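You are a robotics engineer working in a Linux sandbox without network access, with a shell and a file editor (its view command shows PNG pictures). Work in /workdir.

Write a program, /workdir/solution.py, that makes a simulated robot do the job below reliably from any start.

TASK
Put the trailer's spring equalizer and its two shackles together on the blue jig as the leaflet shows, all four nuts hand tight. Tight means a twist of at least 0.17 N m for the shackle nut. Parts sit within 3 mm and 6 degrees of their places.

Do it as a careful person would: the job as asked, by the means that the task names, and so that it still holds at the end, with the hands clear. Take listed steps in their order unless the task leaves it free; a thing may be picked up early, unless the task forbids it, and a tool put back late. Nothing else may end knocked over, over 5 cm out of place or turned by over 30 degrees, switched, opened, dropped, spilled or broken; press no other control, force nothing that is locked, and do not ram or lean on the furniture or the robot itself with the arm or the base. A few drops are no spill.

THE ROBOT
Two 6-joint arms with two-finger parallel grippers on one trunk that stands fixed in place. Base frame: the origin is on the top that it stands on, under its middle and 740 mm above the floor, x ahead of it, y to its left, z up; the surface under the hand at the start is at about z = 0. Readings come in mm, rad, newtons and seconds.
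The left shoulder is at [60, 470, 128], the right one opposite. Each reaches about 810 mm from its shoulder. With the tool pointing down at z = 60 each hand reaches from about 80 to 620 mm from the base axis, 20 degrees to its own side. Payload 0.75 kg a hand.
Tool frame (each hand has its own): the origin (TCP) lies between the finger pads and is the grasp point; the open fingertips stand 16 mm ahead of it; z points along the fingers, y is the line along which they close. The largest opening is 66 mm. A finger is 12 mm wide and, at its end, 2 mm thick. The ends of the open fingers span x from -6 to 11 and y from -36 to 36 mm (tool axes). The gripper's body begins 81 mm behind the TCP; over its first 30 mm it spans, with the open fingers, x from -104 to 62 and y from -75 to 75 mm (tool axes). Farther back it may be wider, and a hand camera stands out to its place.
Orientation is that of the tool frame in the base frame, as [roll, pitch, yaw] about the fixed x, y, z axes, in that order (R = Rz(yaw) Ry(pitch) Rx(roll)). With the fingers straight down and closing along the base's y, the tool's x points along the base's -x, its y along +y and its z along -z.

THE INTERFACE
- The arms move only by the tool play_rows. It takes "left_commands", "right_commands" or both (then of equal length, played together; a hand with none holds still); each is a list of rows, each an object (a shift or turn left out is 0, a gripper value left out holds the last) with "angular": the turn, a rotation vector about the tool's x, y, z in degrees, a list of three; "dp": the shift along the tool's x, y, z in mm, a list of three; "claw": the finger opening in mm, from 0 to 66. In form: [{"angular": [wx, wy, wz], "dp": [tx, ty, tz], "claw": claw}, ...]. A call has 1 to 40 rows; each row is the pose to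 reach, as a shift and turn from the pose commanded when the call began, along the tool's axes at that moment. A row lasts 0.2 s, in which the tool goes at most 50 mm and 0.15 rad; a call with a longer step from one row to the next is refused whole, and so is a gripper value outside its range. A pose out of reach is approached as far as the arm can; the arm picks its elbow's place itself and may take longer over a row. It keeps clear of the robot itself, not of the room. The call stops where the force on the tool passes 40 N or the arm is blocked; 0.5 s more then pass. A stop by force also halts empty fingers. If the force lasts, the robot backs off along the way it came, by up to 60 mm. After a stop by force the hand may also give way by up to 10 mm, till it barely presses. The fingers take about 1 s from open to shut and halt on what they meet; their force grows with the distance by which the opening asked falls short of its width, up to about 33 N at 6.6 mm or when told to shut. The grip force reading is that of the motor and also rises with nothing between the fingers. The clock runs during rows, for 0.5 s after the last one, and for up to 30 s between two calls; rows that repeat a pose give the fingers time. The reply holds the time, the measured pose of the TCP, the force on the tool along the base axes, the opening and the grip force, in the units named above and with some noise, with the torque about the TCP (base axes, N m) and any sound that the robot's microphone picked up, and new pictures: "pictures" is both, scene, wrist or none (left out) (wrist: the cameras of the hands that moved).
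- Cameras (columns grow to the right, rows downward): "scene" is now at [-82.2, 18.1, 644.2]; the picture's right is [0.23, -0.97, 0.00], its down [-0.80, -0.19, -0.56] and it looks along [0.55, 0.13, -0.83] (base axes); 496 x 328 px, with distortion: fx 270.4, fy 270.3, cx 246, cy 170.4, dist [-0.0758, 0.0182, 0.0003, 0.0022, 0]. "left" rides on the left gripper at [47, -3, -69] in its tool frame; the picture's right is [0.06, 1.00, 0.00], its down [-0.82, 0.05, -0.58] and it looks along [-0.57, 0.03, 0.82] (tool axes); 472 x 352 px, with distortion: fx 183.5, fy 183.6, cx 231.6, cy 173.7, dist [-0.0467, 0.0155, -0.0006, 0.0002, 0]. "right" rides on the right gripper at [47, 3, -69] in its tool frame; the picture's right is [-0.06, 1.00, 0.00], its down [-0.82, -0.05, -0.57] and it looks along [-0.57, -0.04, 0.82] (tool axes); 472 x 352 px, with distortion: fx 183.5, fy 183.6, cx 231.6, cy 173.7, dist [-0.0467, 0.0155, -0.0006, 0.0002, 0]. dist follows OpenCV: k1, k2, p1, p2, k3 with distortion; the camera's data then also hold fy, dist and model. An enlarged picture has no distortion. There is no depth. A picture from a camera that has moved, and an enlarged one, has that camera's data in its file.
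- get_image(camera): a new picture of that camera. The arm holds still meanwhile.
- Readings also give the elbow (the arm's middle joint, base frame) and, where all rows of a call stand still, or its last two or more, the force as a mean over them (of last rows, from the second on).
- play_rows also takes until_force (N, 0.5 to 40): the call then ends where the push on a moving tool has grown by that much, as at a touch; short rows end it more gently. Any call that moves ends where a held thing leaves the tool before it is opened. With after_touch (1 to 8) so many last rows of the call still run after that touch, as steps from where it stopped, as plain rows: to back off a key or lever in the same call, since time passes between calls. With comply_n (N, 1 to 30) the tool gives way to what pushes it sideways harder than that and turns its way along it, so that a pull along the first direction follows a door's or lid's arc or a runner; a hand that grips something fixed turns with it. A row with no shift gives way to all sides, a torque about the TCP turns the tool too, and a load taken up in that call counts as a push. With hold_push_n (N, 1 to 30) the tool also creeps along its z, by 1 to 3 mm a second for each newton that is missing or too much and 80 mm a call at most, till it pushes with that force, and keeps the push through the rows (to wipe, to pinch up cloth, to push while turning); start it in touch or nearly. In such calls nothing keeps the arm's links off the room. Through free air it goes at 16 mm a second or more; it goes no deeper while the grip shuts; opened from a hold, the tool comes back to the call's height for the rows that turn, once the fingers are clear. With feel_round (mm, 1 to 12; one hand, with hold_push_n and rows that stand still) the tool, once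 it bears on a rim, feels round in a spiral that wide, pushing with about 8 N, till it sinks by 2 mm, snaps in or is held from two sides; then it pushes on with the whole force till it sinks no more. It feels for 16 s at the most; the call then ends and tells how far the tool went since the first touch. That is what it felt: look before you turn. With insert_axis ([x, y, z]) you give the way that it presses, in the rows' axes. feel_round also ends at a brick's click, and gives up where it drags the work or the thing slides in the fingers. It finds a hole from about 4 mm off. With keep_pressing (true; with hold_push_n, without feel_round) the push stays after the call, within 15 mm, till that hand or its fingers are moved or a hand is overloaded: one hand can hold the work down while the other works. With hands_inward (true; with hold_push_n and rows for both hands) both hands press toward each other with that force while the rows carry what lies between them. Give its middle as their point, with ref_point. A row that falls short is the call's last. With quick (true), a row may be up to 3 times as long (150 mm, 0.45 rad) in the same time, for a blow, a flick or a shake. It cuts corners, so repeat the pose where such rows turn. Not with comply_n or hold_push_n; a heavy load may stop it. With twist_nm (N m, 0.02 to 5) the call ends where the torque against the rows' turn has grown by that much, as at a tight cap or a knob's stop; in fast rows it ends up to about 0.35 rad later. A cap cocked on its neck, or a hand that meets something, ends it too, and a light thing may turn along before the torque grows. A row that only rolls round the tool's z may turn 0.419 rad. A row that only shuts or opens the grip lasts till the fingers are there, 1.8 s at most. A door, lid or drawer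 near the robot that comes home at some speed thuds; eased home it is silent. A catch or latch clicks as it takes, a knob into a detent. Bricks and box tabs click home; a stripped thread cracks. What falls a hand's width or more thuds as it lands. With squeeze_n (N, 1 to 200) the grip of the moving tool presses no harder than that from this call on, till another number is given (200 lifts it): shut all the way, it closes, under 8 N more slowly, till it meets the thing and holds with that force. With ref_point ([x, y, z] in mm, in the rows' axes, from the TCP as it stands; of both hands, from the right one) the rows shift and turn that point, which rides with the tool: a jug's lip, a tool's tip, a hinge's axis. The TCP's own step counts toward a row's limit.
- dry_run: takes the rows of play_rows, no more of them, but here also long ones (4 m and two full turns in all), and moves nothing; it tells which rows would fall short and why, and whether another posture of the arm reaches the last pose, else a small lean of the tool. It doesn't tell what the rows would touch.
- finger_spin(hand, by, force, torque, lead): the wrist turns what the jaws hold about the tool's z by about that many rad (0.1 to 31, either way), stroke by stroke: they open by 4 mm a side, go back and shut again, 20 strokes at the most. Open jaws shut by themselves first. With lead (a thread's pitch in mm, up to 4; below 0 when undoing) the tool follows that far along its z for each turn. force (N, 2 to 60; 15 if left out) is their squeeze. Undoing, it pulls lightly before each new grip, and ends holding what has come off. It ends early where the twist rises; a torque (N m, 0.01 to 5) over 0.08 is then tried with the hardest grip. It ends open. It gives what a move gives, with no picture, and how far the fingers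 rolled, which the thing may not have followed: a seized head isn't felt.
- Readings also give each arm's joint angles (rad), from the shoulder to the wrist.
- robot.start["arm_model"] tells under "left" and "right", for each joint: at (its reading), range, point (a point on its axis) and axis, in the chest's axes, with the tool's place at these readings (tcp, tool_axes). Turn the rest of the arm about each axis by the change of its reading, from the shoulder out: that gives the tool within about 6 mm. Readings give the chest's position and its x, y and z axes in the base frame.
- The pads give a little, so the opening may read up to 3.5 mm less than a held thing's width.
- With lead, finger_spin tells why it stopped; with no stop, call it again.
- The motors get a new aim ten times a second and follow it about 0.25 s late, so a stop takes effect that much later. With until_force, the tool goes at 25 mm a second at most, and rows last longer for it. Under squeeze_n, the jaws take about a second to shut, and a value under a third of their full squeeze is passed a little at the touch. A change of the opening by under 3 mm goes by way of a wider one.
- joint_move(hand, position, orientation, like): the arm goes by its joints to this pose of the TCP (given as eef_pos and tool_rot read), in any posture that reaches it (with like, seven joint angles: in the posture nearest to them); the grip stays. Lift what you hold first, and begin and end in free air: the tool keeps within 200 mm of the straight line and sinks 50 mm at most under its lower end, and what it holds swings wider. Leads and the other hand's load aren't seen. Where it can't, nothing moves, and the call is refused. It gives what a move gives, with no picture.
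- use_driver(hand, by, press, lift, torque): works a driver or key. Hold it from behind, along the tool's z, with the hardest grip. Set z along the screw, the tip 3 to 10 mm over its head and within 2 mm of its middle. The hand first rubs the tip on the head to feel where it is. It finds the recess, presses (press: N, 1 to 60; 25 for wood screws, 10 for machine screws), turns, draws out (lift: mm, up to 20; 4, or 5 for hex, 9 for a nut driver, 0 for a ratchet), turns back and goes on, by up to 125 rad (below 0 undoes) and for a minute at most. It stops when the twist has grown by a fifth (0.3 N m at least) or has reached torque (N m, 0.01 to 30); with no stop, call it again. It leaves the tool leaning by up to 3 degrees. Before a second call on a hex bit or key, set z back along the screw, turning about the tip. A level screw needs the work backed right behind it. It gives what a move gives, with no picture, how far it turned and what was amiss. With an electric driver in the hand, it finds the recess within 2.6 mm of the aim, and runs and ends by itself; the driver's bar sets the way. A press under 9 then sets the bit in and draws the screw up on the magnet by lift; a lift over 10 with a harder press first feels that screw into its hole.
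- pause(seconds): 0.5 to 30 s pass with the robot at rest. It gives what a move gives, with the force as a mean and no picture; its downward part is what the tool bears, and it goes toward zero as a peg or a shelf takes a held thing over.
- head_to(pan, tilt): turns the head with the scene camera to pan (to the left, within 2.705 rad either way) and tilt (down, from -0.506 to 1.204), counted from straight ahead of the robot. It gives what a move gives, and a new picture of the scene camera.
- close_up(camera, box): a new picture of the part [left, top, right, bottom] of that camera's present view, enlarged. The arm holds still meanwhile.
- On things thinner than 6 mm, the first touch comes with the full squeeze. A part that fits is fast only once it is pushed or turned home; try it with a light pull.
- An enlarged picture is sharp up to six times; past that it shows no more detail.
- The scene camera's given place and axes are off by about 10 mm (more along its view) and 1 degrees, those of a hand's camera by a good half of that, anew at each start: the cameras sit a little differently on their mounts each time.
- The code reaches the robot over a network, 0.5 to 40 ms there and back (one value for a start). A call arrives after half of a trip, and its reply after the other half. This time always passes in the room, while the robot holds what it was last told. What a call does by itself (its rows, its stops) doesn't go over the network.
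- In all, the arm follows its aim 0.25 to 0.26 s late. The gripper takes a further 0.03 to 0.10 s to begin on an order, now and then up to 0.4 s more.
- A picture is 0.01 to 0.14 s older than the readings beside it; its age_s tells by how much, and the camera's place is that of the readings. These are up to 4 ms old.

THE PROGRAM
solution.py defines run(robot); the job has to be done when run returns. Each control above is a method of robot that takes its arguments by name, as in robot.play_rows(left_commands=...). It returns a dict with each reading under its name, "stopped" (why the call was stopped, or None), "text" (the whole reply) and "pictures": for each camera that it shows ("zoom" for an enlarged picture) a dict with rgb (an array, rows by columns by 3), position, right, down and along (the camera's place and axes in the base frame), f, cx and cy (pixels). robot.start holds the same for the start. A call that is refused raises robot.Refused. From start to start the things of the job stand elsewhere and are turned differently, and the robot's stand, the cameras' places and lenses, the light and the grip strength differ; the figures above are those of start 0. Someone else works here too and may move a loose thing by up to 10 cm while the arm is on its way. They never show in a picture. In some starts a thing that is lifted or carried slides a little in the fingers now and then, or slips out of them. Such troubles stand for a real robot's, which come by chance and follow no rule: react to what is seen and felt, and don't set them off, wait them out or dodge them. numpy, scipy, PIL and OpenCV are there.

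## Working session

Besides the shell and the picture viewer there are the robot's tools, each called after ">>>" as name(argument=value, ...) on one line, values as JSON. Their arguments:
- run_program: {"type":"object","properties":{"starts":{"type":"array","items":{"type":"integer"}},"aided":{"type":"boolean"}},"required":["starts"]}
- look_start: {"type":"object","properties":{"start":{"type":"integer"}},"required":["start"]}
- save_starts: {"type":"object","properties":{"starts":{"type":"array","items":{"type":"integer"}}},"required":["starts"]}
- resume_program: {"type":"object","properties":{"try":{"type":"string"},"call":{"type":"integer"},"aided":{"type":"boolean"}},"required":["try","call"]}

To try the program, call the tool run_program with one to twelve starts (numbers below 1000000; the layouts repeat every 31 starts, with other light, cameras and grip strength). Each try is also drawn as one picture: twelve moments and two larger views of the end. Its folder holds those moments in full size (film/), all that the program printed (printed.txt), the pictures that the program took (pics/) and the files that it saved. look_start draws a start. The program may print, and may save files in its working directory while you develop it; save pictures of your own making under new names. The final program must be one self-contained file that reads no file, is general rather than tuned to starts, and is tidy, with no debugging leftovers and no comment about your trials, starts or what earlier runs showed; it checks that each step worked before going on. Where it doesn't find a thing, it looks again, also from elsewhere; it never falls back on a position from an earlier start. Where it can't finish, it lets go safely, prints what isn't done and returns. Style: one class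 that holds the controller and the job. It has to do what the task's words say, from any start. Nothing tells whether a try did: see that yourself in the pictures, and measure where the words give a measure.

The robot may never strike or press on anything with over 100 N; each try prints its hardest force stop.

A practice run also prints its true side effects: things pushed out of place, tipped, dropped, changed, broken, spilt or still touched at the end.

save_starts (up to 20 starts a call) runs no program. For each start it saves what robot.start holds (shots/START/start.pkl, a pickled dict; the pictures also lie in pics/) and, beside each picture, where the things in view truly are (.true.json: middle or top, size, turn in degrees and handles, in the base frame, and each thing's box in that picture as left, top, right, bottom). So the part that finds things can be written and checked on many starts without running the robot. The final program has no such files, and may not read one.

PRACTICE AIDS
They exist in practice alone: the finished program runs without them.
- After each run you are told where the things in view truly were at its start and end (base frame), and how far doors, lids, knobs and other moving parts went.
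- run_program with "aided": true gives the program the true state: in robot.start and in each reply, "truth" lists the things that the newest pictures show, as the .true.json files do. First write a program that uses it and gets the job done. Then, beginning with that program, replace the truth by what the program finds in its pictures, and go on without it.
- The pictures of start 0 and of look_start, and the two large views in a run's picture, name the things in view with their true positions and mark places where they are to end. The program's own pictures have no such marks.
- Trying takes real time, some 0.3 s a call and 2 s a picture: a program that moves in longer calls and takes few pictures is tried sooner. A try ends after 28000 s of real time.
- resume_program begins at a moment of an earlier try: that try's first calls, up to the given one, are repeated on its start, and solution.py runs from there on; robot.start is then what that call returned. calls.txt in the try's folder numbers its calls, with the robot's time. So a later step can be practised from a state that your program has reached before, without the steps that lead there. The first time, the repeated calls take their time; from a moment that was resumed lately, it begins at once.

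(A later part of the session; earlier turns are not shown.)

```bash
cd /workdir && cat src/h_see.py src/j_nuts.py src/k_job.py src/z_run.py; cat exp/rand.py
```

```text
    # ------------------------------------------------------------ looking

    def enlarge(self, camera, directions):
        """An enlarged picture that takes in these directions (camera axes) as far as the camera sees them."""
        lens = self.lenses[camera]
        size = np.array(np.shape(lens["rgb"])[1::-1])
        flat = directions[:, :2] / np.maximum(directions[:, 2:], 1e-3)
        pixels = np.clip(lens["f"] * flat + [lens["cx"], lens["cy"]], 0, size)
        half = size * np.clip((np.ptp(pixels, axis=0) / size).max(), 1 / 6, 1) / 2
        middle = np.clip((pixels.min(0) + pixels.max(0)) / 2, half, size - half)
        box = np.round(np.r_[middle - half, middle + half]).astype(int).tolist()
        return self.robot.close_up(camera=camera, box=box)["pictures"]["zoom"]

    def panorama(self, camera, f):
        """A wide and sharp view, put together from enlarged pictures."""
        tile = np.ptp(TABLE_SIGHT, axis=0) / (4, 3)
        boxes = [TABLE_SIGHT[0] + tile * np.add(corner, [[-0.04], [1.04]]) for corner in product(range(4), range(3))]
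        return make_view(stitch([self.enlarge(camera, np.c_[box, [1, 1]]) for box in [TABLE_SIGHT] + boxes], f))

    def look(self, arm, points, margin=8.0):
        """A hand camera's view of points, set in the jig's frame."""
        points = (np.reshape(points, (-1, 1, 3)) + margin * np.r_[np.eye(3), -np.eye(3)]).reshape(-1, 3)
        view = make_view(self.enlarge(arm.name, apply(inv(tool_of(arm) @ arm.mount), points)))
        arm.angles = angles_for(inv(arm.shoulder) @ view.frame @ inv(arm.given_mount))
        view.tool = tool_of(arm)
        view.frame, view.screens = view.tool @ arm.mount, [(fingers(round(arm.width)), view.tool, 1.0)]
        return view

    def find_jig(self):
        """Find the jig with the head camera; from then on, everything is reckoned in the jig's frame."""
        for pan, tilt in HEAD_POSES:
            self.take_readings(self.robot.head_to(pan=pan, tilt=tilt))
            wide = make_view(self.enlarge("scene", np.c_[TABLE_SIGHT, [1, 1]]))
            for place, yaw in blue_plates(wide):
                corners = apply(pose(turn(Z * yaw), place), box_corners(JIG) * 1.3)
                views = [make_view(self.enlarge("scene", apply(inv(wide.frame), corners))), wide]
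                found = search(views, [(JIG, np.eye(4)), (BOARD, np.eye(4))],
                               [pose(turn(Z * (yaw + twist)), place) for twist in (0, -0.05, 0.05)],
                               (15, 15, 15, 0.03, 0.03, 0.05), 25, 10)
                if found.score > 0.4:
                    self.head = inv(found.frame)
                    self.base = inv(pose(turn(Z * heading(found.frame[:, 0])), found.frame[:3, 3] * [1, 1, 0]))
                    for arm in self.arms:
                        arm.given_base = self.base @ arm.shoulder
                        set_model(arm, arm.model)
                    self.jig_found = True
                    return
        raise RuntimeError("the jig is not in sight")

    def sight_fingers(self, arm):
        view = self.look(arm, apply(tool_of(arm), [(4, -36, 12), (4, 36, 12)]), 14)
        view.frame, view.screens = arm.mount, []
        guesses = [pose(turn(Z * twist), arm.mount[:3, 2] * depth) for depth in (0, -5, 5, -10, 10, -15, 15)
                   for twist in (-0.015, 0.015)]
        found = search([view], [(fingers(round(arm.width)), np.eye(4))], guesses, (8, 8, 8, 0.02, 0.02, 0.03), 16, 2)
        if found.score > 0.5:
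            add_sighting(arm, view, found, None)
        return found.score > 0.5

    def calibrate(self, arm):
        """Learn where an arm's tool and camera truly are, from sights of its fingers and of the jig."""
        seen, seen_fingers = 0, False
        for twist, lean, aside, height in CALIBRATION_LOOKS:
            self.travel(arm, raised(arm, vantage(arm, np.zeros(3), height, twist, lean, aside), 140), 50)
            view = self.look(arm, box_corners(JIG), 15)
            seen_fingers = seen_fingers or self.sight_fingers(arm)
            view.frame = view.tool @ arm.mount
            rough = seen < 3
            guesses = [pose(turn(Z * a), Z * z) for z in (0, -10, 10) for a in (0, -0.05, 0.05, -0.1, 0.1)]
            found = search([view], [(JIG, np.eye(4))], guesses, (15, 15, 15, 0.08, 0.08, 0.08),
                           35 if rough else 15, 9 if rough else 5, enough=0.62)
            if found.score > 0.5:
                add_sighting(arm, view, found, motors_for(arm, view.tool))
                seen += 1
            if seen >= 6 and seen_fingers:
                arm.calibrated = True
                return
        raise RuntimeError(f"the {arm.name} hand's camera does not find the jig")

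    def table_views(self):
        """Ever more views of the table: from the head, then from the hands."""
        for arm in self.arms:
            self.park(arm)
        for pan, tilt in HEAD_POSES:
            self.take_readings(self.robot.head_to(pan=pan, tilt=tilt))
            view = self.panorama("scene", 1000)
            view.frame, view.screens = self.head @ view.frame, [(p.kind.shape, p.frame, 0.5) for p in self.parts]
            found = search([view], [(JIG, np.eye(4)), (BOARD, np.eye(4))], [np.eye(4)], (8, 8, 8, 0.02, 0.02, 0.02), 20, 6)
            if found.score > 0.4:
                view.frame = inv(found.frame) @ view.frame
            if not pan:
                self.leaflet = find_leaflet(view)
            yield view
        for arm, x in product(self.arms, (0, -240)):
            if arm.calibrated:
                self.travel(arm, raised(arm, vantage(arm, np.array([x, arm.base[1, 3] / 3, 0]), 330), 260), WIDE_OPEN)
                view = self.panorama(arm.name, 600)
                view.frame = tool_of(arm) @ arm.mount
                yield view

    def missing(self, sort):
        return sum(seat.kind is sort for seat in self.seats) - sum(part.kind is sort for part in self.parts)

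    def survey(self):
        """Find the loose parts anew, in as many views as it takes."""
        self.parts = [part for part in self.parts if part.seat or self.seat_under(part)]
        for view in self.table_views():
            for _ in range(2):
                view.screens = [(JIG_TOP, np.eye(4), 0.5), (LEAFLET, self.leaflet, 0), (ROBOT, self.base, 0)]
                view.screens += [(part.kind.shape, part.frame, 0.5) for part in self.parts]
                found = find_parts(view, [sort for sort in KINDS if self.missing(sort)], (TABLE, self.base))
                for part in found:
                    part.merit -= 0.15 * sum(norm(part.frame[:3, 3] - place) < 15 for place in self.empty_places)
                for part in sorted(found, key=lambda option: -option.merit):
                    if part.merit > 0.75 and self.missing(part.kind):
                        self.parts.append(Record(kind=part.kind, frame=part.frame, seat=None, tight=False))
            if len(self.parts) == len(self.seats):
                break
        self.surveyed = True

    # ------------------------------------------------------------ tightening

    def roll(self, arm, angle, **options):
        """Turn the wrist alone, clockwise as seen from above."""
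        rows = int(abs(angle) / ROW_TURN) + 1
        return self.play(arm, np.linspace(arm.aim, arm.aim + angle * np.eye(6)[5], rows + 1)[1:], quick=True, **options)

    @staticmethod
    def wound_back(arm, nut):
        """The posture, as upright as reach allows, that has the fingers at a nut's flats and a whole stroke ahead."""
        flats = [pose(turn(Z * (heading(nut.frame[:, 0]) + k * np.pi / 3)) @ turn(Y * np.pi), nut.frame[:3, 3])
                 for k in range(6)]
        for lean in np.arange(0, 8, 0.5):
            postures = motors_for(arm, np.array([leaning(arm, flat, lean) for flat in flats]) @ pose(None, -NUT_IN_HAND))
            if within_limits(postures).any():
                return min(postures[within_limits(postures)], key=lambda posture: posture[5])
        raise RuntimeError("a bolt is out of reach")

    def regrip(self, arm, nut):
        """Take a nut on its bolt by its flats, clear of the washer, with the wrist wound back."""
        for speed in (700, 40, 40, 40, 40):
            self.glide(arm, [self.wound_back(arm, nut)], speed)
            miss = apply(inv(tool_of(arm)), nut.frame[:3, 3]) - NUT_IN_HAND
            if (abs(miss) < [1.8, 3, 2.5]).all():
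                break
        self.grip(arm, 0)
        if abs(arm.width - nut.width) > 1.3:
            raise RuntimeError("the fingers did not get the flats of a nut")
        arm.held, arm.in_hand = nut, pose(turn(Y * np.pi), NUT_IN_HAND + miss * [1, 0, 1])

    def twist(self, arm, idle):
        """Turn on in small steps. True once the nut holds the tightening twist, beyond what the idle wrist shows."""
        self.play(arm, [arm.angles - arm.sag])
        twists = [0.0]
        while arm.angles[5] < HIGHEST[5] and (len(twists) < 8 or np.mean(twists[-4:]) > 0.05):
            self.roll(arm, 0.05)
            if abs(arm.width - arm.held.width) > 2:
                raise RuntimeError("the fingers slipped on a nut")
            twists.append(arm.torque[2] - idle)
            if np.mean(twists[-2:]) > TIGHT_TWIST:
                return True
        return False

    def tighten(self, arm, goal):
        """Run the held nut down its bolt in strokes of the wrist and twist it tight."""
        nut, idle = arm.held, [0.05]
        for _ in range(16):
            if nut.frame[2, 3] - goal[2, 3] > 7.5:
                self.lower(arm, 1.5, 3, enough=1.4)
            resists = self.roll(arm, HIGHEST[5] - 0.1 - arm.angles[5], twist_nm=0.15)
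            if abs(arm.width - arm.held.width) > 2:
                raise RuntimeError("the fingers slipped on a nut")
            if not resists:
                idle.append(arm.torque[2])
            holds = resists and self.twist(arm, np.median(idle))
            self.measure_held(arm)
            if holds and nut.frame[2, 3] - goal[2, 3] < 2.5:
                nut.tight = True
                return
            if holds:
                self.roll(arm, LOWEST[5] - arm.angles[5])
                continue
            nut.frame[:3, 3] = *(nut.frame[:2, 3] + goal[:2, 3]) / 2, max(nut.frame[2, 3], goal[2, 3])
            arm.held = None
            self.grip(arm, nut.width + 12)
            self.regrip(arm, nut)
        raise RuntimeError("a nut does not run down its bolt")

    # ------------------------------------------------------------ the job

    def free_seats(self, sort=None):
        return [seat for seat in self.seats if (sort is None or seat.kind is sort)
                and not any(part.seat is seat for part in self.parts)]

    def seat_under(self, part, margin=1.0):
        """The free seat onto which a part has come at least some of the way."""
        for seat in self.free_seats(part.kind):
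            aside, rise, angle = misfit(part, seat.frame)
            if aside < 7 and -8 < rise < seat.entry + margin and angle < 25 * DEG:
                return seat
        return None

    def deliver(self, arm, seat=None):
        """Bring the held part to its seat or, if this grip won't do for that, to a place where it can be taken anew."""
        part = arm.held
        square = abs(arm.in_hand[2, 2]) > np.cos(5 * DEG) and (abs(arm.in_hand[:3, 3] - NUT_IN_HAND) < [3.5, 3, 6]).all()
        final = (square or part.kind is not NUT) and arm.mishaps < 2 and part.kind is self.free_seats()[0].kind
        takings = [Record(part=part, arm=arm, cost=0.0, grip=Record(frame=inv(arm.in_hand), width=arm.width, final=final))]
        if seat is None or np.isinf(self.plan(takings, seat).cost):
            seat = self.choose(self.free_seats(part.kind), [takings]).seat
        if seat is None or arm.mishaps > 3:
            self.lay_back(arm)
        elif seat.final:
            self.put_on(arm, seat)
        else:
            self.put_down(arm, seat)

    def rework(self, part, seat):
        """Take another look at a part that is on its seat but not known to be right, and put it on again if need be."""
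        arm = min(self.arms, key=lambda option: norm(option.base[:3, 3] - seat.frame[:3, 3]))
        self.travel(arm, self.clear_above(arm, vantage(arm, part.frame[:3, 3], 140, lean=15), WIDE_OPEN), WIDE_OPEN)
        if not self.check_seat(arm, part, seat):
            self.parts = [other for other in self.parts if other is not part]
            raise RuntimeError(f"a {part.kind.name} is not on its seat")
        if part.seat:
            return None
        threaded = misfit(part, seat.seen)[1] < seat.entry - 4
        if threaded and part.kind is NUT:
            tool = tool_of(arm, self.wound_back(arm, part))
            self.travel(arm, self.clear_above(arm, shifted(tool, Z * 20), 45), 45)
            self.straight(arm, shifted(tool, Z * 3))
            self.regrip(arm, part)
            return self.bring_home(arm, seat, seat.seen)
        plan = self.plan(self.takings(part, part.frame), seat)
        if plan.seat is None:
            raise RuntimeError(f"a {part.kind.name} that does not sit right cannot be gripped")
        if not threaded:
            return self.fetch(plan)
        self.take_hold(plan)
        goal = max(seat.seen @ part.kind.symmetries, key=lambda frame: np.sum(frame[:3, :3] * part.frame[:3, :3]))
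        return self.bring_home(plan.arm, seat, goal)

    def prepare(self):
        if not self.jig_found:
            self.withdraw()
            self.find_jig()
        if not self.surveyed:
            self.survey()
        for arm in self.arms[::-1]:
            if not arm.calibrated:
                self.calibrate(arm)

    def advance(self):
        """Bring one part of the leaflet's next step nearer to its seat."""
        sort = self.free_seats()[0].kind
        for arm in self.arms:
            if arm.held:
                return self.deliver(arm)
        for part in self.parts:
            if part.kind is sort and not part.seat and self.seat_under(part):
                return self.rework(part, self.seat_under(part))
        self.prepare()
        loose = [part for part in self.parts if part.kind is sort and not part.seat]
        plan = self.choose(self.free_seats(sort), [self.takings(part, part.frame) for part in loose])
        if plan.seat is None and sort is EQUALIZER and loose:
            return self.tow(loose[0])
        if plan.seat is None:
            raise RuntimeError(f"no {sort.name} can be gripped" if loose else f"a {sort.name} is not to be found")
        return self.fetch(plan)

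    def recover(self):
        """After a setback: let go of what is lost, unknown or on its bolt, and lift the hand clear."""
        self.take_readings(self.robot.pause(seconds=1))
        self.surveyed = False
        for arm in self.arms:
            part = arm.held
            if part:
                part.frame = tool_of(arm) @ arm.in_hand
                lost = abs(arm.width - part.width) > 4
                seat = self.seat_under(part, 40 if lost else -4)
                arm.mishaps += 1
                if lost or seat:
                    self.release(arm, pose(part.frame, seat.seen[:3, 3]) if seat else part.frame)
            elif arm.shut:
                self.grip(arm, arm.width + 10)
            if not arm.parked:
                self.letdowns[arm.name, id(arm.way)] += 1
                clear = self.clear_above(arm, shifted(tool_of(arm), Z * 15), arm.width)
                self.straight(arm, tool_of(arm, clear), free=False)
            self.get_in_step(arm)
        self.upset = False

    def stand_back(self):
        for arm in self.arms:
            if arm.held:
                self.lay_back(arm)
        for arm in self.arms:
            self.park(arm)

    def attempt(self, step):
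        """Take a step, after recovering from the last setback. True if it went through."""
        try:
            if self.upset:
                self.recover()
            step()
        except (RuntimeError, self.robot.Refused) as setback:
            print(f"Setback: {setback}.")
            self.upset = True
        return not self.upset

    def work(self):
        fewest, fruitless = len(self.seats), 0
        while self.free_seats() and fruitless < 12:
            self.attempt(self.advance)
            fruitless = 0 if len(self.free_seats()) < fewest else fruitless + 1
            fewest = min(fewest, len(self.free_seats()))
        if not any(self.attempt(self.stand_back) for _ in range(4)):
            print("Not done: the hands could not be drawn back.")
        if self.free_seats():
            print("Not done: still to be put on are", ", ".join(seat.kind.name for seat in self.free_seats()) + ".")
        else:
            print("Done: the equalizer and both shackles are together, and all four nuts are tight.")


def run(robot):
    Assembler(robot).work()
from plans import *
W=[world(s) for s in range(16)]
def mid(p): return apply(p.frame,p.kind.shape.middle)
def gapto(p,obs): 
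    P=apply(p.frame,p.kind.shape.edges[::4,:3]); return min(shape_distance(f,apply(inv(fr),P)).min() for f,fr in obs)
if sys.argv[1]=='stats':
    for k in KINDS:
        if k in (STRAP,WASHER) if False else k.name in('strap','washer'): continue
        M=np.array([mid(p) for a,J in W for p in a.parts if p.kind is k]); G=[gapto(p,[(o.kind.shape,o.frame) for o in a.parts if o is not p]) for a,J in W for p in a.parts if p.kind is k]; F=[gapto(p,a.obstacles(p)[1:6]) for a,J in W for p in a.parts if p.kind is k]
        print(k.name,M.min(0),M.max(0),np.sort(G)[:6].round(),np.sort(F)[:6].round())
    sys.exit()
for seed in (map(int,sys.argv[2:]) if sys.argv[1]=='why' else range(int(sys.argv[1]),int(sys.argv[2]))):
    rng=np.random.default_rng(seed); a,_=world(seed%16); J=np.array([rng.choice([305,355,405]),rng.choice([15,-35,-85]),0]); a.base=pose(None,-J); a.leaflet=pose(None,Y*rng.uniform(-40,85))
    for arm in a.arms: arm.given_base=a.base@arm.shoulder; set_model(arm,np.zeros(15))
    a.parts=[p for p in a.parts if p.kind.name in('strap','washer')]
    for k in [EQUALIZER]+[LINK]*2+[BUSHING]*5+[NUT]*4:
        pool=[p for w,_ in W for p in w.parts if p.kind is k]
        while True:
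            o=pool[rng.integers(len(pool))]; R=turn(Z*rng.uniform(0,6.3))@turn(X*(0 if abs(o.frame[2,2])>.5 else (98 if k is LINK else 90))*DEG)
            f=pose(R,mid(o)+np.r_[rng.uniform(-45,45,2),0]-R@k.shape.middle); f=shifted(f,Z*sunk(k.shape,f)[1]); p=Record(kind=k,frame=f,seat=None)
            if gapto(p,a.obstacles()[1:6])>3 and gapto(p,a.obstacles()[6:])>8 and level(sunk(k.shape,f)[0])==level(mid(p))<10: break
        a.parts.append(p)
    out=[]
    for it in range(40):
        if not a.free_seats(): break
        k=a.free_seats()[0].kind; loose=[p for p in a.parts if p.kind is k and not p.seat]
        if k.name in('strap','washer') and seed%3: loose[0].seat=a.free_seats()[0]; loose[0].frame=loose[0].seat.frame; continue
        plan=a.choose(a.free_seats(k),[a.takings(p,p.frame) for p in loose])
        if plan.seat is None and k is EQUALIZER and out.count('tow')<2:
            t=a.plan_tow(loose[0])
            if t.shift is not None: loose[0].frame=shifted(loose[0].frame,t.shift); out.append('tow'); continue
        if plan.seat is None:
            p=loose[0]
            if sys.argv[1]=='why':
                rows=[]
                for arm,g,S in product(a.arms,k.grips,k.symmetries):
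                    t=p.frame@S@g.frame; q=motors_for(arm,t); over=np.maximum(0,np.maximum(LOWEST-q,q-HIGHEST))
                    if t[2,2]<-.55 and over[2]<.2:
                        rooms=[float(clearance([o],t,hand_balls(g.width+8))) for o in a.obstacles(p)]; rows.append((over.max()*50+max(0,2-min(rooms)),'%s slant %d q%d over %.2f room %.0f obs %d'%(arm.name[0],np.arccos(-t[2,2])/DEG,over.argmax()+1,over.max(),min(rooms),np.argmin(rooms))))
                out.append([r for _,r in sorted(rows)[:2]])
            out.append('FAIL %s jig%s base%s up%.1f takings%d'%(k.name,mid(p).round(),(mid(p)+J).round(),p.frame[2,2],len(a.takings(p,p.frame)))); p.seat=a.free_seats()[0]; p.frame=p.seat.frame; continue
        plan.part.frame=plan.seat.frame; plan.part.seat=plan.seat if plan.seat.final else None
    if out or it>26: print(seed,J[:2],it,out,flush=True)
```

```bash
cd /workdir && cat edit.py exp/plans.py exp/fake.py exp/full.py exp/devhooks.py build.py lg
```

```text
def sub(path, old, new):
    path='/workdir/'+path; s=open(path).read(); assert s.count(old)==1,(path,old,s.count(old)); open(path,'w').write(s.replace(old,new))
def between(path, a, b, new):
    path='/workdir/'+path; s=open(path).read(); i=s.index(a); j=s.index(b,i) if b else len(s); open(path,'w').write(s[:i]+new+s[j:])
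import sys,json
from dev import *
KIND={'link':LINK,'bushing':BUSHING,'equalizer':EQUALIZER,'strap':STRAP,'washer':WASHER,'nut':NUT}
def things_of(s):
    out=[]
    for f in sorted(glob.glob(f'shots/{s}/pics/*.true.json')):
        d=json.load(open(f)); d=d if isinstance(d,list) else d['things']
        for t in d:
            if t['name'].split()[-1] in KIND and not any(norm(np.array(t['centre'])-o['centre'])<2 for o in out): out.append(t)
    return out
def world(s):
    st=pickle.load(open(f'shots/{s}/start.pkl','rb')); a=Assembler(Record(start=st)); things=things_of(s)
    J=np.array(max([t['centre'] for t in things if 'strap' in t['name']],key=lambda c:c[1]))*[1,1,0]+[-55,175,0]
    a.base=pose(None,-J)
    for arm in a.arms: arm.given_base=a.base@arm.shoulder; set_model(arm,np.zeros(15)); arm.angles=PARKED.copy()
    for t in things:
        k=KIND[t['name'].split()[-1]]; R=turn(Z*(t['yaw']+(90 if k is not NUT else 0))*DEG)@turn(X*t['tilt']*DEG)
        a.parts.append(Record(kind=k,seat=None,frame=pose(R,np.array(t['centre'])-J)@pose(None,{'link':[0,0,-41.5],'equalizer':[-20,0,0]}.get(k.name,[0,0,0]))))
    return a,J
if __name__=='__main__':
  for s in map(int,sys.argv[1:]):
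    a,J=world(s); S=seats(); out=[]; t0=time.time()
    for k in KIND.values():
        for it in range(14):
            free=[x for x in S if x.kind is k and not any(p.seat is x for p in a.parts)]; loose=[p for p in a.parts if p.kind is k and not p.seat]
            if not free or not loose: break
            plan=a.choose(free,[a.takings(p,p.frame) for p in loose])
            if plan.seat is None: out.append('FAIL %s %s'%(k.name,[(p.frame[:3,3]+J).round().astype(int).tolist() for p in loose])); break
            out.append('%s%s%d%s:%.0f'%(k.name[0].upper(),plan.arm.name[0],round(angle_between(plan.grip.frame[:3,2],-Z)/DEG),'' if plan.seat.final else '*',plan.cost))
            if k is LINK and plan.start[2,2]<.5:
                plan.part.frame=plan.start; plan.arm.held=plan.part; plan.arm.in_hand=inv(plan.grip.frame); a.glide=lambda arm,c,*x,**y:out.append('(arc %d)'%(len(c)-1)); a.measure_held=lambda arm:False; a.tip_up(plan.arm); plan.arm.held=None
            plan.part.frame=plan.seat.frame; plan.part.seat=plan.seat if plan.seat.final else None
    print(s,J[:2].astype(int),'%.0fs'%(time.time()-t0),' '.join(out))
import dev, copy
from plans import *
def trial(s,p):
    rng=np.random.default_rng(s); w,J=world(s); st=w.robot.start; T=w.parts
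    while sum(x.kind is NUT for x in T)<4: T.append(Record(kind=NUT,seat=None,frame=pose(None,(-150,-100-45*len(T)%200,15))))
    for x in T: x.tight=False
    class R:
        class Refused(Exception): pass
        start=st; q={'left':w.arms[0].aim.copy(),'right':w.arms[1].aim.copy()}; width={'left':66,'right':66}; want=20; torque=0; t=0; n=0
        def reply(s,stopped=None):
            r={'stopped':stopped,'text':''}; s.n+=1
            for k in s.q:
                f=pose(None,SHOULDERS[k])@tool_at(s.q[k]+USUAL_SAG); r.update({k+'_tool_rot':Rotation.from_matrix(f[:3,:3]).as_euler('xyz'),k+'_eef_pos':f[:3,3],k+'_width':s.width[k],k+'_ft_force':[0,0,0],k+'_ft_torque':[0,0,s.torque]})
            return r
        def play_rows(s,left_commands=None,right_commands=None,twist_nm=None,quick=False):
            k='left' if left_commands else 'right'; rows=left_commands or right_commands; t0=tool_at(s.q[k]); last=np.eye(4); arm=a.arms[k=='right']; s.t+=.2*len(rows)+.5
            stop=rng.integers(len(rows)) if rng.random()<p else -1
            for i,r in enumerate(rows):
                f=pose(turn(np.array(r['angular'])*DEG),r['dp']); g=gap(last,f); last=f
                if norm(g[:3])>50*(1+2*quick) or norm(g[3:])>.15*(1+2*quick): print('LONG ROW',g,quick); raise s.Refused('long')
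                if 'claw' in r and not (r['claw']==0 and s.width[k]==0): s.width[k]=r['claw'] or s.want
                s.q[k]=angles_for(t0@f)
                if i==stop:
                    if arm.held and rng.random()<.5: s.width[k]=0
                    return s.reply('force')
            s.torque=0
            if arm.held and arm.held.kind is NUT:
                z=(tool_of(arm)@arm.in_hand)[2,3]
                if twist_nm: arm.in_hand=shifted(arm.in_hand,Z*1.2)
                if z<94.5:
                    s.torque=.4
                    if twist_nm: s.q[k]=angles_for(t0); return s.reply('the torque grew')
            return s.reply()
        def joint_move(s,hand,position,orientation): s.q[hand]=angles_for(inv(pose(None,SHOULDERS[hand]))@pose(Rotation.from_euler('xyz',orientation).as_matrix(),position)); return s.reply()
        def pause(s,seconds): return s.reply()
        def head_to(s,**k): return s.reply()
        def close_up(s,camera,box):
            L=dict(st['pictures'][camera]); L['rgb']=np.zeros((12,12,3),np.uint8)
            if camera!='scene':
                arm=a.arms[camera=='right']; f=arm.shoulder@tool_at(s.q[camera]+USUAL_SAG)@arm.given_mount; L.update(position=f[:3,3],right=f[:3,0],down=f[:3,1],along=f[:3,2])
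            return {'pictures':{'zoom':L}}
    r=R(); a=Assembler(r)
    dev.search=lambda v,m,g,*x,**k: Record(frame=g[0],score=.8 if rng.random()>3*p else .2,count=100,information=np.eye(6)*10)
    dev.blue_plates=lambda v:[(J,0)]; dev.find_leaflet=lambda v:np.eye(4)
    dev.find_parts=lambda v,sorts,t:[Record(kind=x.kind,frame=x.frame,merit=1.3) for x in T if any(x.kind is k for k in sorts) and not any(norm(x.frame[:3,3]-o.frame[:3,3])<5 for o in a.parts)]
    th=a.take_hold; out=[]
    def take(plan): r.want=plan.grip.width-1; out.append('%s%s%s'%(plan.part.kind.name[0].upper(),plan.arm.name[0],'' if plan.seat.final else '*')); th(plan)
    a.take_hold=take; t0=time.time(); msgs=[]; dev.print=lambda *x:msgs.append(' '.join(x)); a.work()
    from collections import Counter
    print(s,'cpu %.0f sim %.0f calls %d'%(time.time()-t0,r.t,r.n),' '.join(out),dict(Counter(m[:45] for m in msgs)))
for s in sys.argv[2:]: trial(int(s),float(sys.argv[1]))
def run(robot):
    robot=Spy(robot); a=load_state(Assembler,robot,BLOB) if 'BLOB' in globals() else Assembler(robot)
    try: a.work()
    except Exception: log(traceback.format_exc()[-500:],show=True)
    pickle.dump(robot.replies,open('replies.pkl','wb'))


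# ---------------- dev hooks
import pickle, time, os, traceback, base64, zlib
np.set_printoptions(precision=1, suppress=True, linewidth=200, sign=' ', floatmode='fixed')
LOG=open('log.txt','w'); STATE=Record(t=0,n=0,calls=0,last=None,views=[],depth=0)
def log(*a,show=False):
    line='%4d %6.1f '%(STATE.calls,STATE.t)+' '*STATE.depth+' '.join(('%.2f'%x if isinstance(x,float) else str(x)) for x in a); LOG.write(line+'\n'); LOG.flush()
    if show: print(line)
def g6(a,b): return gap(a,b)*[1,1,1,57.3,57.3,57.3]
_search=search
def search(views,members,guesses,*a,**k):
    t=time.process_time(); r=_search(views,members,guesses,*a,**k)
    if getattr(STATE,'quiet',False): return r
    import sys; who=sys._getframe(1).f_code.co_name+'<'+sys._getframe(2).f_code.co_name
    v=views[0]; im=(255*(np.clip(v.rgb[...,::-1],0,255)/255)**.75).astype(np.uint8).copy()
    for form,local in members:
        for u,w in outline(v,form,r.frame@local,v.screens)[1]: im[int(round(w)),int(round(u))]=(0,0,255)
    cv2.putText(im,'%d %s %.2f'%(STATE.n,who,r.score),(3,14),0,.5,(255,0,255),1); os.makedirs('fit',exist_ok=True); cv2.imwrite('fit/%03d.png'%STATE.n,im)
    log('fit#%d'%STATE.n,who,r.score,r.count,g6(guesses[0],r.frame),'cpu',time.process_time()-t); STATE.n+=1
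    return r
class Spy:
    def __init__(s,r): s.r=r; s.start=r.start; s.Refused=r.Refused; s.replies=[]
    def __getattr__(s,n):
        def f(**k):
            r=getattr(s.r,n)(**k); STATE.calls+=1; STATE.t=r.get('time',STATE.t); STATE.last=r; STATE.truth=r.get('truth')
            s.replies.append((n,k,{a:b for a,b in r.items() if a!='pictures'}))
            extra=[l for l in r['text'].split('\n') if not l.startswith(('time','left_','right_','chest','head','left joints','right joints'))]
            if n!='close_up' and (extra or r.get('stopped')): log('  !',n,r.get('stopped'),extra)
            return r
        return f
def trace(cls,*names):
    for n in names:
        def w(self,*a,_f=getattr(cls,n),_n=n,**k):
            c=STATE.calls; STATE.depth+=1
            try: r=_f(self,*a,**k)
            finally: STATE.depth-=1
            arm=a[0] if a and hasattr(a[0],'sag') else None
            log(_n,'calls',STATE.calls-c,'->',r if isinstance(r,(float,bool,str,np.bool_)) else '',*((arm.name[0],apply(tool_of(arm),PINCH),'w',arm.width,'F',arm.force,'sag',(arm.sag*1000).round().astype(int)) if arm else ()))
            return r
        setattr(cls,n,w)
KIND={'link':LINK,'bushing':BUSHING,'equalizer':EQUALIZER,'strap':STRAP,'washer':WASHER,'nut':NUT}
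def truth_origin(things): return np.array(max([t['centre'] for t in things if 'strap' in t['name']],key=lambda c:c[1]))*[1,1,0]+[-55,175,0]
def truth_parts(things):
    J=truth_origin(things); out=[]
    for t in things:
        k=KIND[t['name'].split()[-1]]; R=turn(Z*(t['yaw']+(90 if k is not NUT else 0))*DEG)
        out.append(Record(kind=k,seat=None,tilt=t['tilt'],frame=pose(R,np.array(t['centre'])-J)@pose(None,{'link':[0,0,-41.5],'equalizer':[-20,0,0]}.get(k.name,[0,0,0]))))
    return out
def dump_state(a,name):
    d={k:v for k,v in vars(a).items() if k not in('robot','lenses') and not callable(v)}
    d['lenses']={k:{**v,'rgb':np.zeros(v['rgb'].shape,np.uint8)} for k,v in a.lenses.items()}
    class P(pickle.Pickler):
        def persistent_id(s,o): return next((k.name for k in KINDS if k is o),None)
    import io; b=io.BytesIO(); P(b).dump(d); os.makedirs('state',exist_ok=True); open(f'state/{STATE.calls}.pkl','wb').write(zlib.compress(b.getvalue())); log('STATE',name)
def load_state(cls,robot,blob):
    import io
    class U(pickle.Unpickler):
        def persistent_load(s,n): return KIND[n]
    a=cls.__new__(cls); vars(a).update(U(io.BytesIO(zlib.decompress(zlib.decompress(base64.b64decode(blob))))).load()); a.robot=robot
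    a.take_readings(robot.pause(seconds=.5)); return a
_print=print
def print(*a):
    line=' '.join(map(str,a))
    if line.startswith(('Setback','Done','Not done')): return log(line[:150],show=True)
    _print(line)
_find_parts=find_parts
def find_parts(view,sorts,table):
    STATE.quiet=True; t=time.process_time(); F=_find_parts(view,sorts,table); STATE.quiet=False
    if sorts:
        im=np.clip(view.rgb[...,::-1]*1.2,0,255).astype(np.uint8).copy()
        for p in F:
            for u,w in outline(view,p.kind.shape,p.frame)[1]: im[int(round(w)),int(round(u))]=(0,0,255)
        os.makedirs('fit',exist_ok=True); cv2.imwrite('fit/%03d.jpg'%STATE.n,im); log('parts#%d'%STATE.n,'cpu',time.process_time()-t,'; '.join('%s %.2f %s %d'%(p.kind.name[:2],p.merit,p.frame[:3,3].round().astype(int),np.arccos(min(1,abs(p.frame[2,2])))/DEG) for p in F)); STATE.n+=1
    return F
def _truth(a,part):
    tr=[t for t in (STATE.truth or []) if part.kind.name in t['name']]; m=apply(part.frame,part.kind.shape.middle)
    if not tr: return None
    J=np.r_[(np.round((inv(a.base)[:2,3]-[355,-35])/50)*50+[355,-35]),0]; t=min(tr,key=lambda t:norm(t['centre']-J-m))
    return 'true %s %s %s'%((t['centre']-J).round().astype(int),t['yaw'],t['tilt'])
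def _hook(name,after=None,before=None):
    f=getattr(Assembler,name)
    def w(self,*a,**k):
        if before: before(self,*a)
        r=f(self,*a,**k)
        if after: after(self,r,*a)
        return r
    setattr(Assembler,name,w)
_hook('attempt',before=lambda a,step:dump_state(a,step.__name__))
_hook('deliver',before=lambda a,arm,*r:dump_state(a,'held'))
_hook('take_hold',before=lambda a,p:log('PLAN',p.part.kind.name,p.arm.name,p.part.frame[:3,3],'->',*((p.seat.frame[:3,3],'' if p.seat.final else 'stopover') if hasattr(p,'seat') else ('tow',p.shift)),'tilt',angle_between(p.grip.frame[:3,2],-Z)/DEG,'cost',p.cost))
_hook('locate',after=lambda a,r,arm,part:log('LOCATED',apply(part.frame,part.kind.shape.middle),'tilt',np.arccos(min(1,abs(part.frame[2,2])))/DEG,_truth(a,part)))
_hook('measure_held',after=lambda a,r,arm:log('HELD',apply(arm.held.frame,arm.held.kind.shape.middle),'tilt',np.arccos(min(1,abs(arm.held.frame[2,2])))/DEG,'in',arm.in_hand[:3,3],'w',arm.width,_truth(a,arm.held)))
_hook('check_seat',after=lambda a,r,arm,part,seat:log('SEAT',part.kind.name,r,part.seat is seat,part.frame[:3,3]-seat.frame[:3,3],np.array(misfit(part,seat.seen))*[1,1,57.3],_truth(a,part),show=part.seat is not seat))
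_hook('roll',after=lambda a,r,arm,ang:log('roll',ang,r,'q6',arm.angles[5],'M',arm.torque[2],'w',arm.width))
trace(Assembler,'settle','lower','straight','travel','grip','calibrate','release','slip_over','regrip','twist')
import sys,glob,base64,zlib,dis,builtins,re
src=''.join(open(f).read() for f in sorted(glob.glob('/workdir/src/[a-y]*.py' if len(sys.argv)>1 else '/workdir/src/*.py')))
if len(sys.argv)>1:
    src+=open('/workdir/exp/devhooks.py').read()
    if len(sys.argv)>2: src+='BLOB=%r\n'%base64.b64encode(zlib.compress(open(sys.argv[2],'rb').read()))
    src+=open(sys.argv[1]).read()
code=compile(src,'solution.py','exec')
def walk(c):
    yield c
    for k in c.co_consts:
        if hasattr(k,'co_code'): yield from walk(k)
defined={i.argval for i in dis.get_instructions(code) if i.opname in('STORE_NAME','STORE_GLOBAL')}|set(dir(builtins))
used={i.argval for c in walk(code) for i in dis.get_instructions(c) if i.opname in('LOAD_GLOBAL',)}
if used-defined: print('UNDEFINED',used-defined)
attrs=set(re.findall(r'self\.(\w+)\(',src))-set(re.findall(r'    def (\w+)',src))
if attrs: print('NO METHOD',attrs)
open('/workdir/solution.py','w').write(src)
#!/bin/bash
# lg run from to [regex]
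awk -v a=$2 -v b=$3 '$1>=a && $1<=b' runs/$1/log.txt | grep -E "${4:-.}" | sed -E 's/ +/ /g; s/\[ /[/g; s/ cpu [0-9.]+//' | cut -c1-${W:-150}
```

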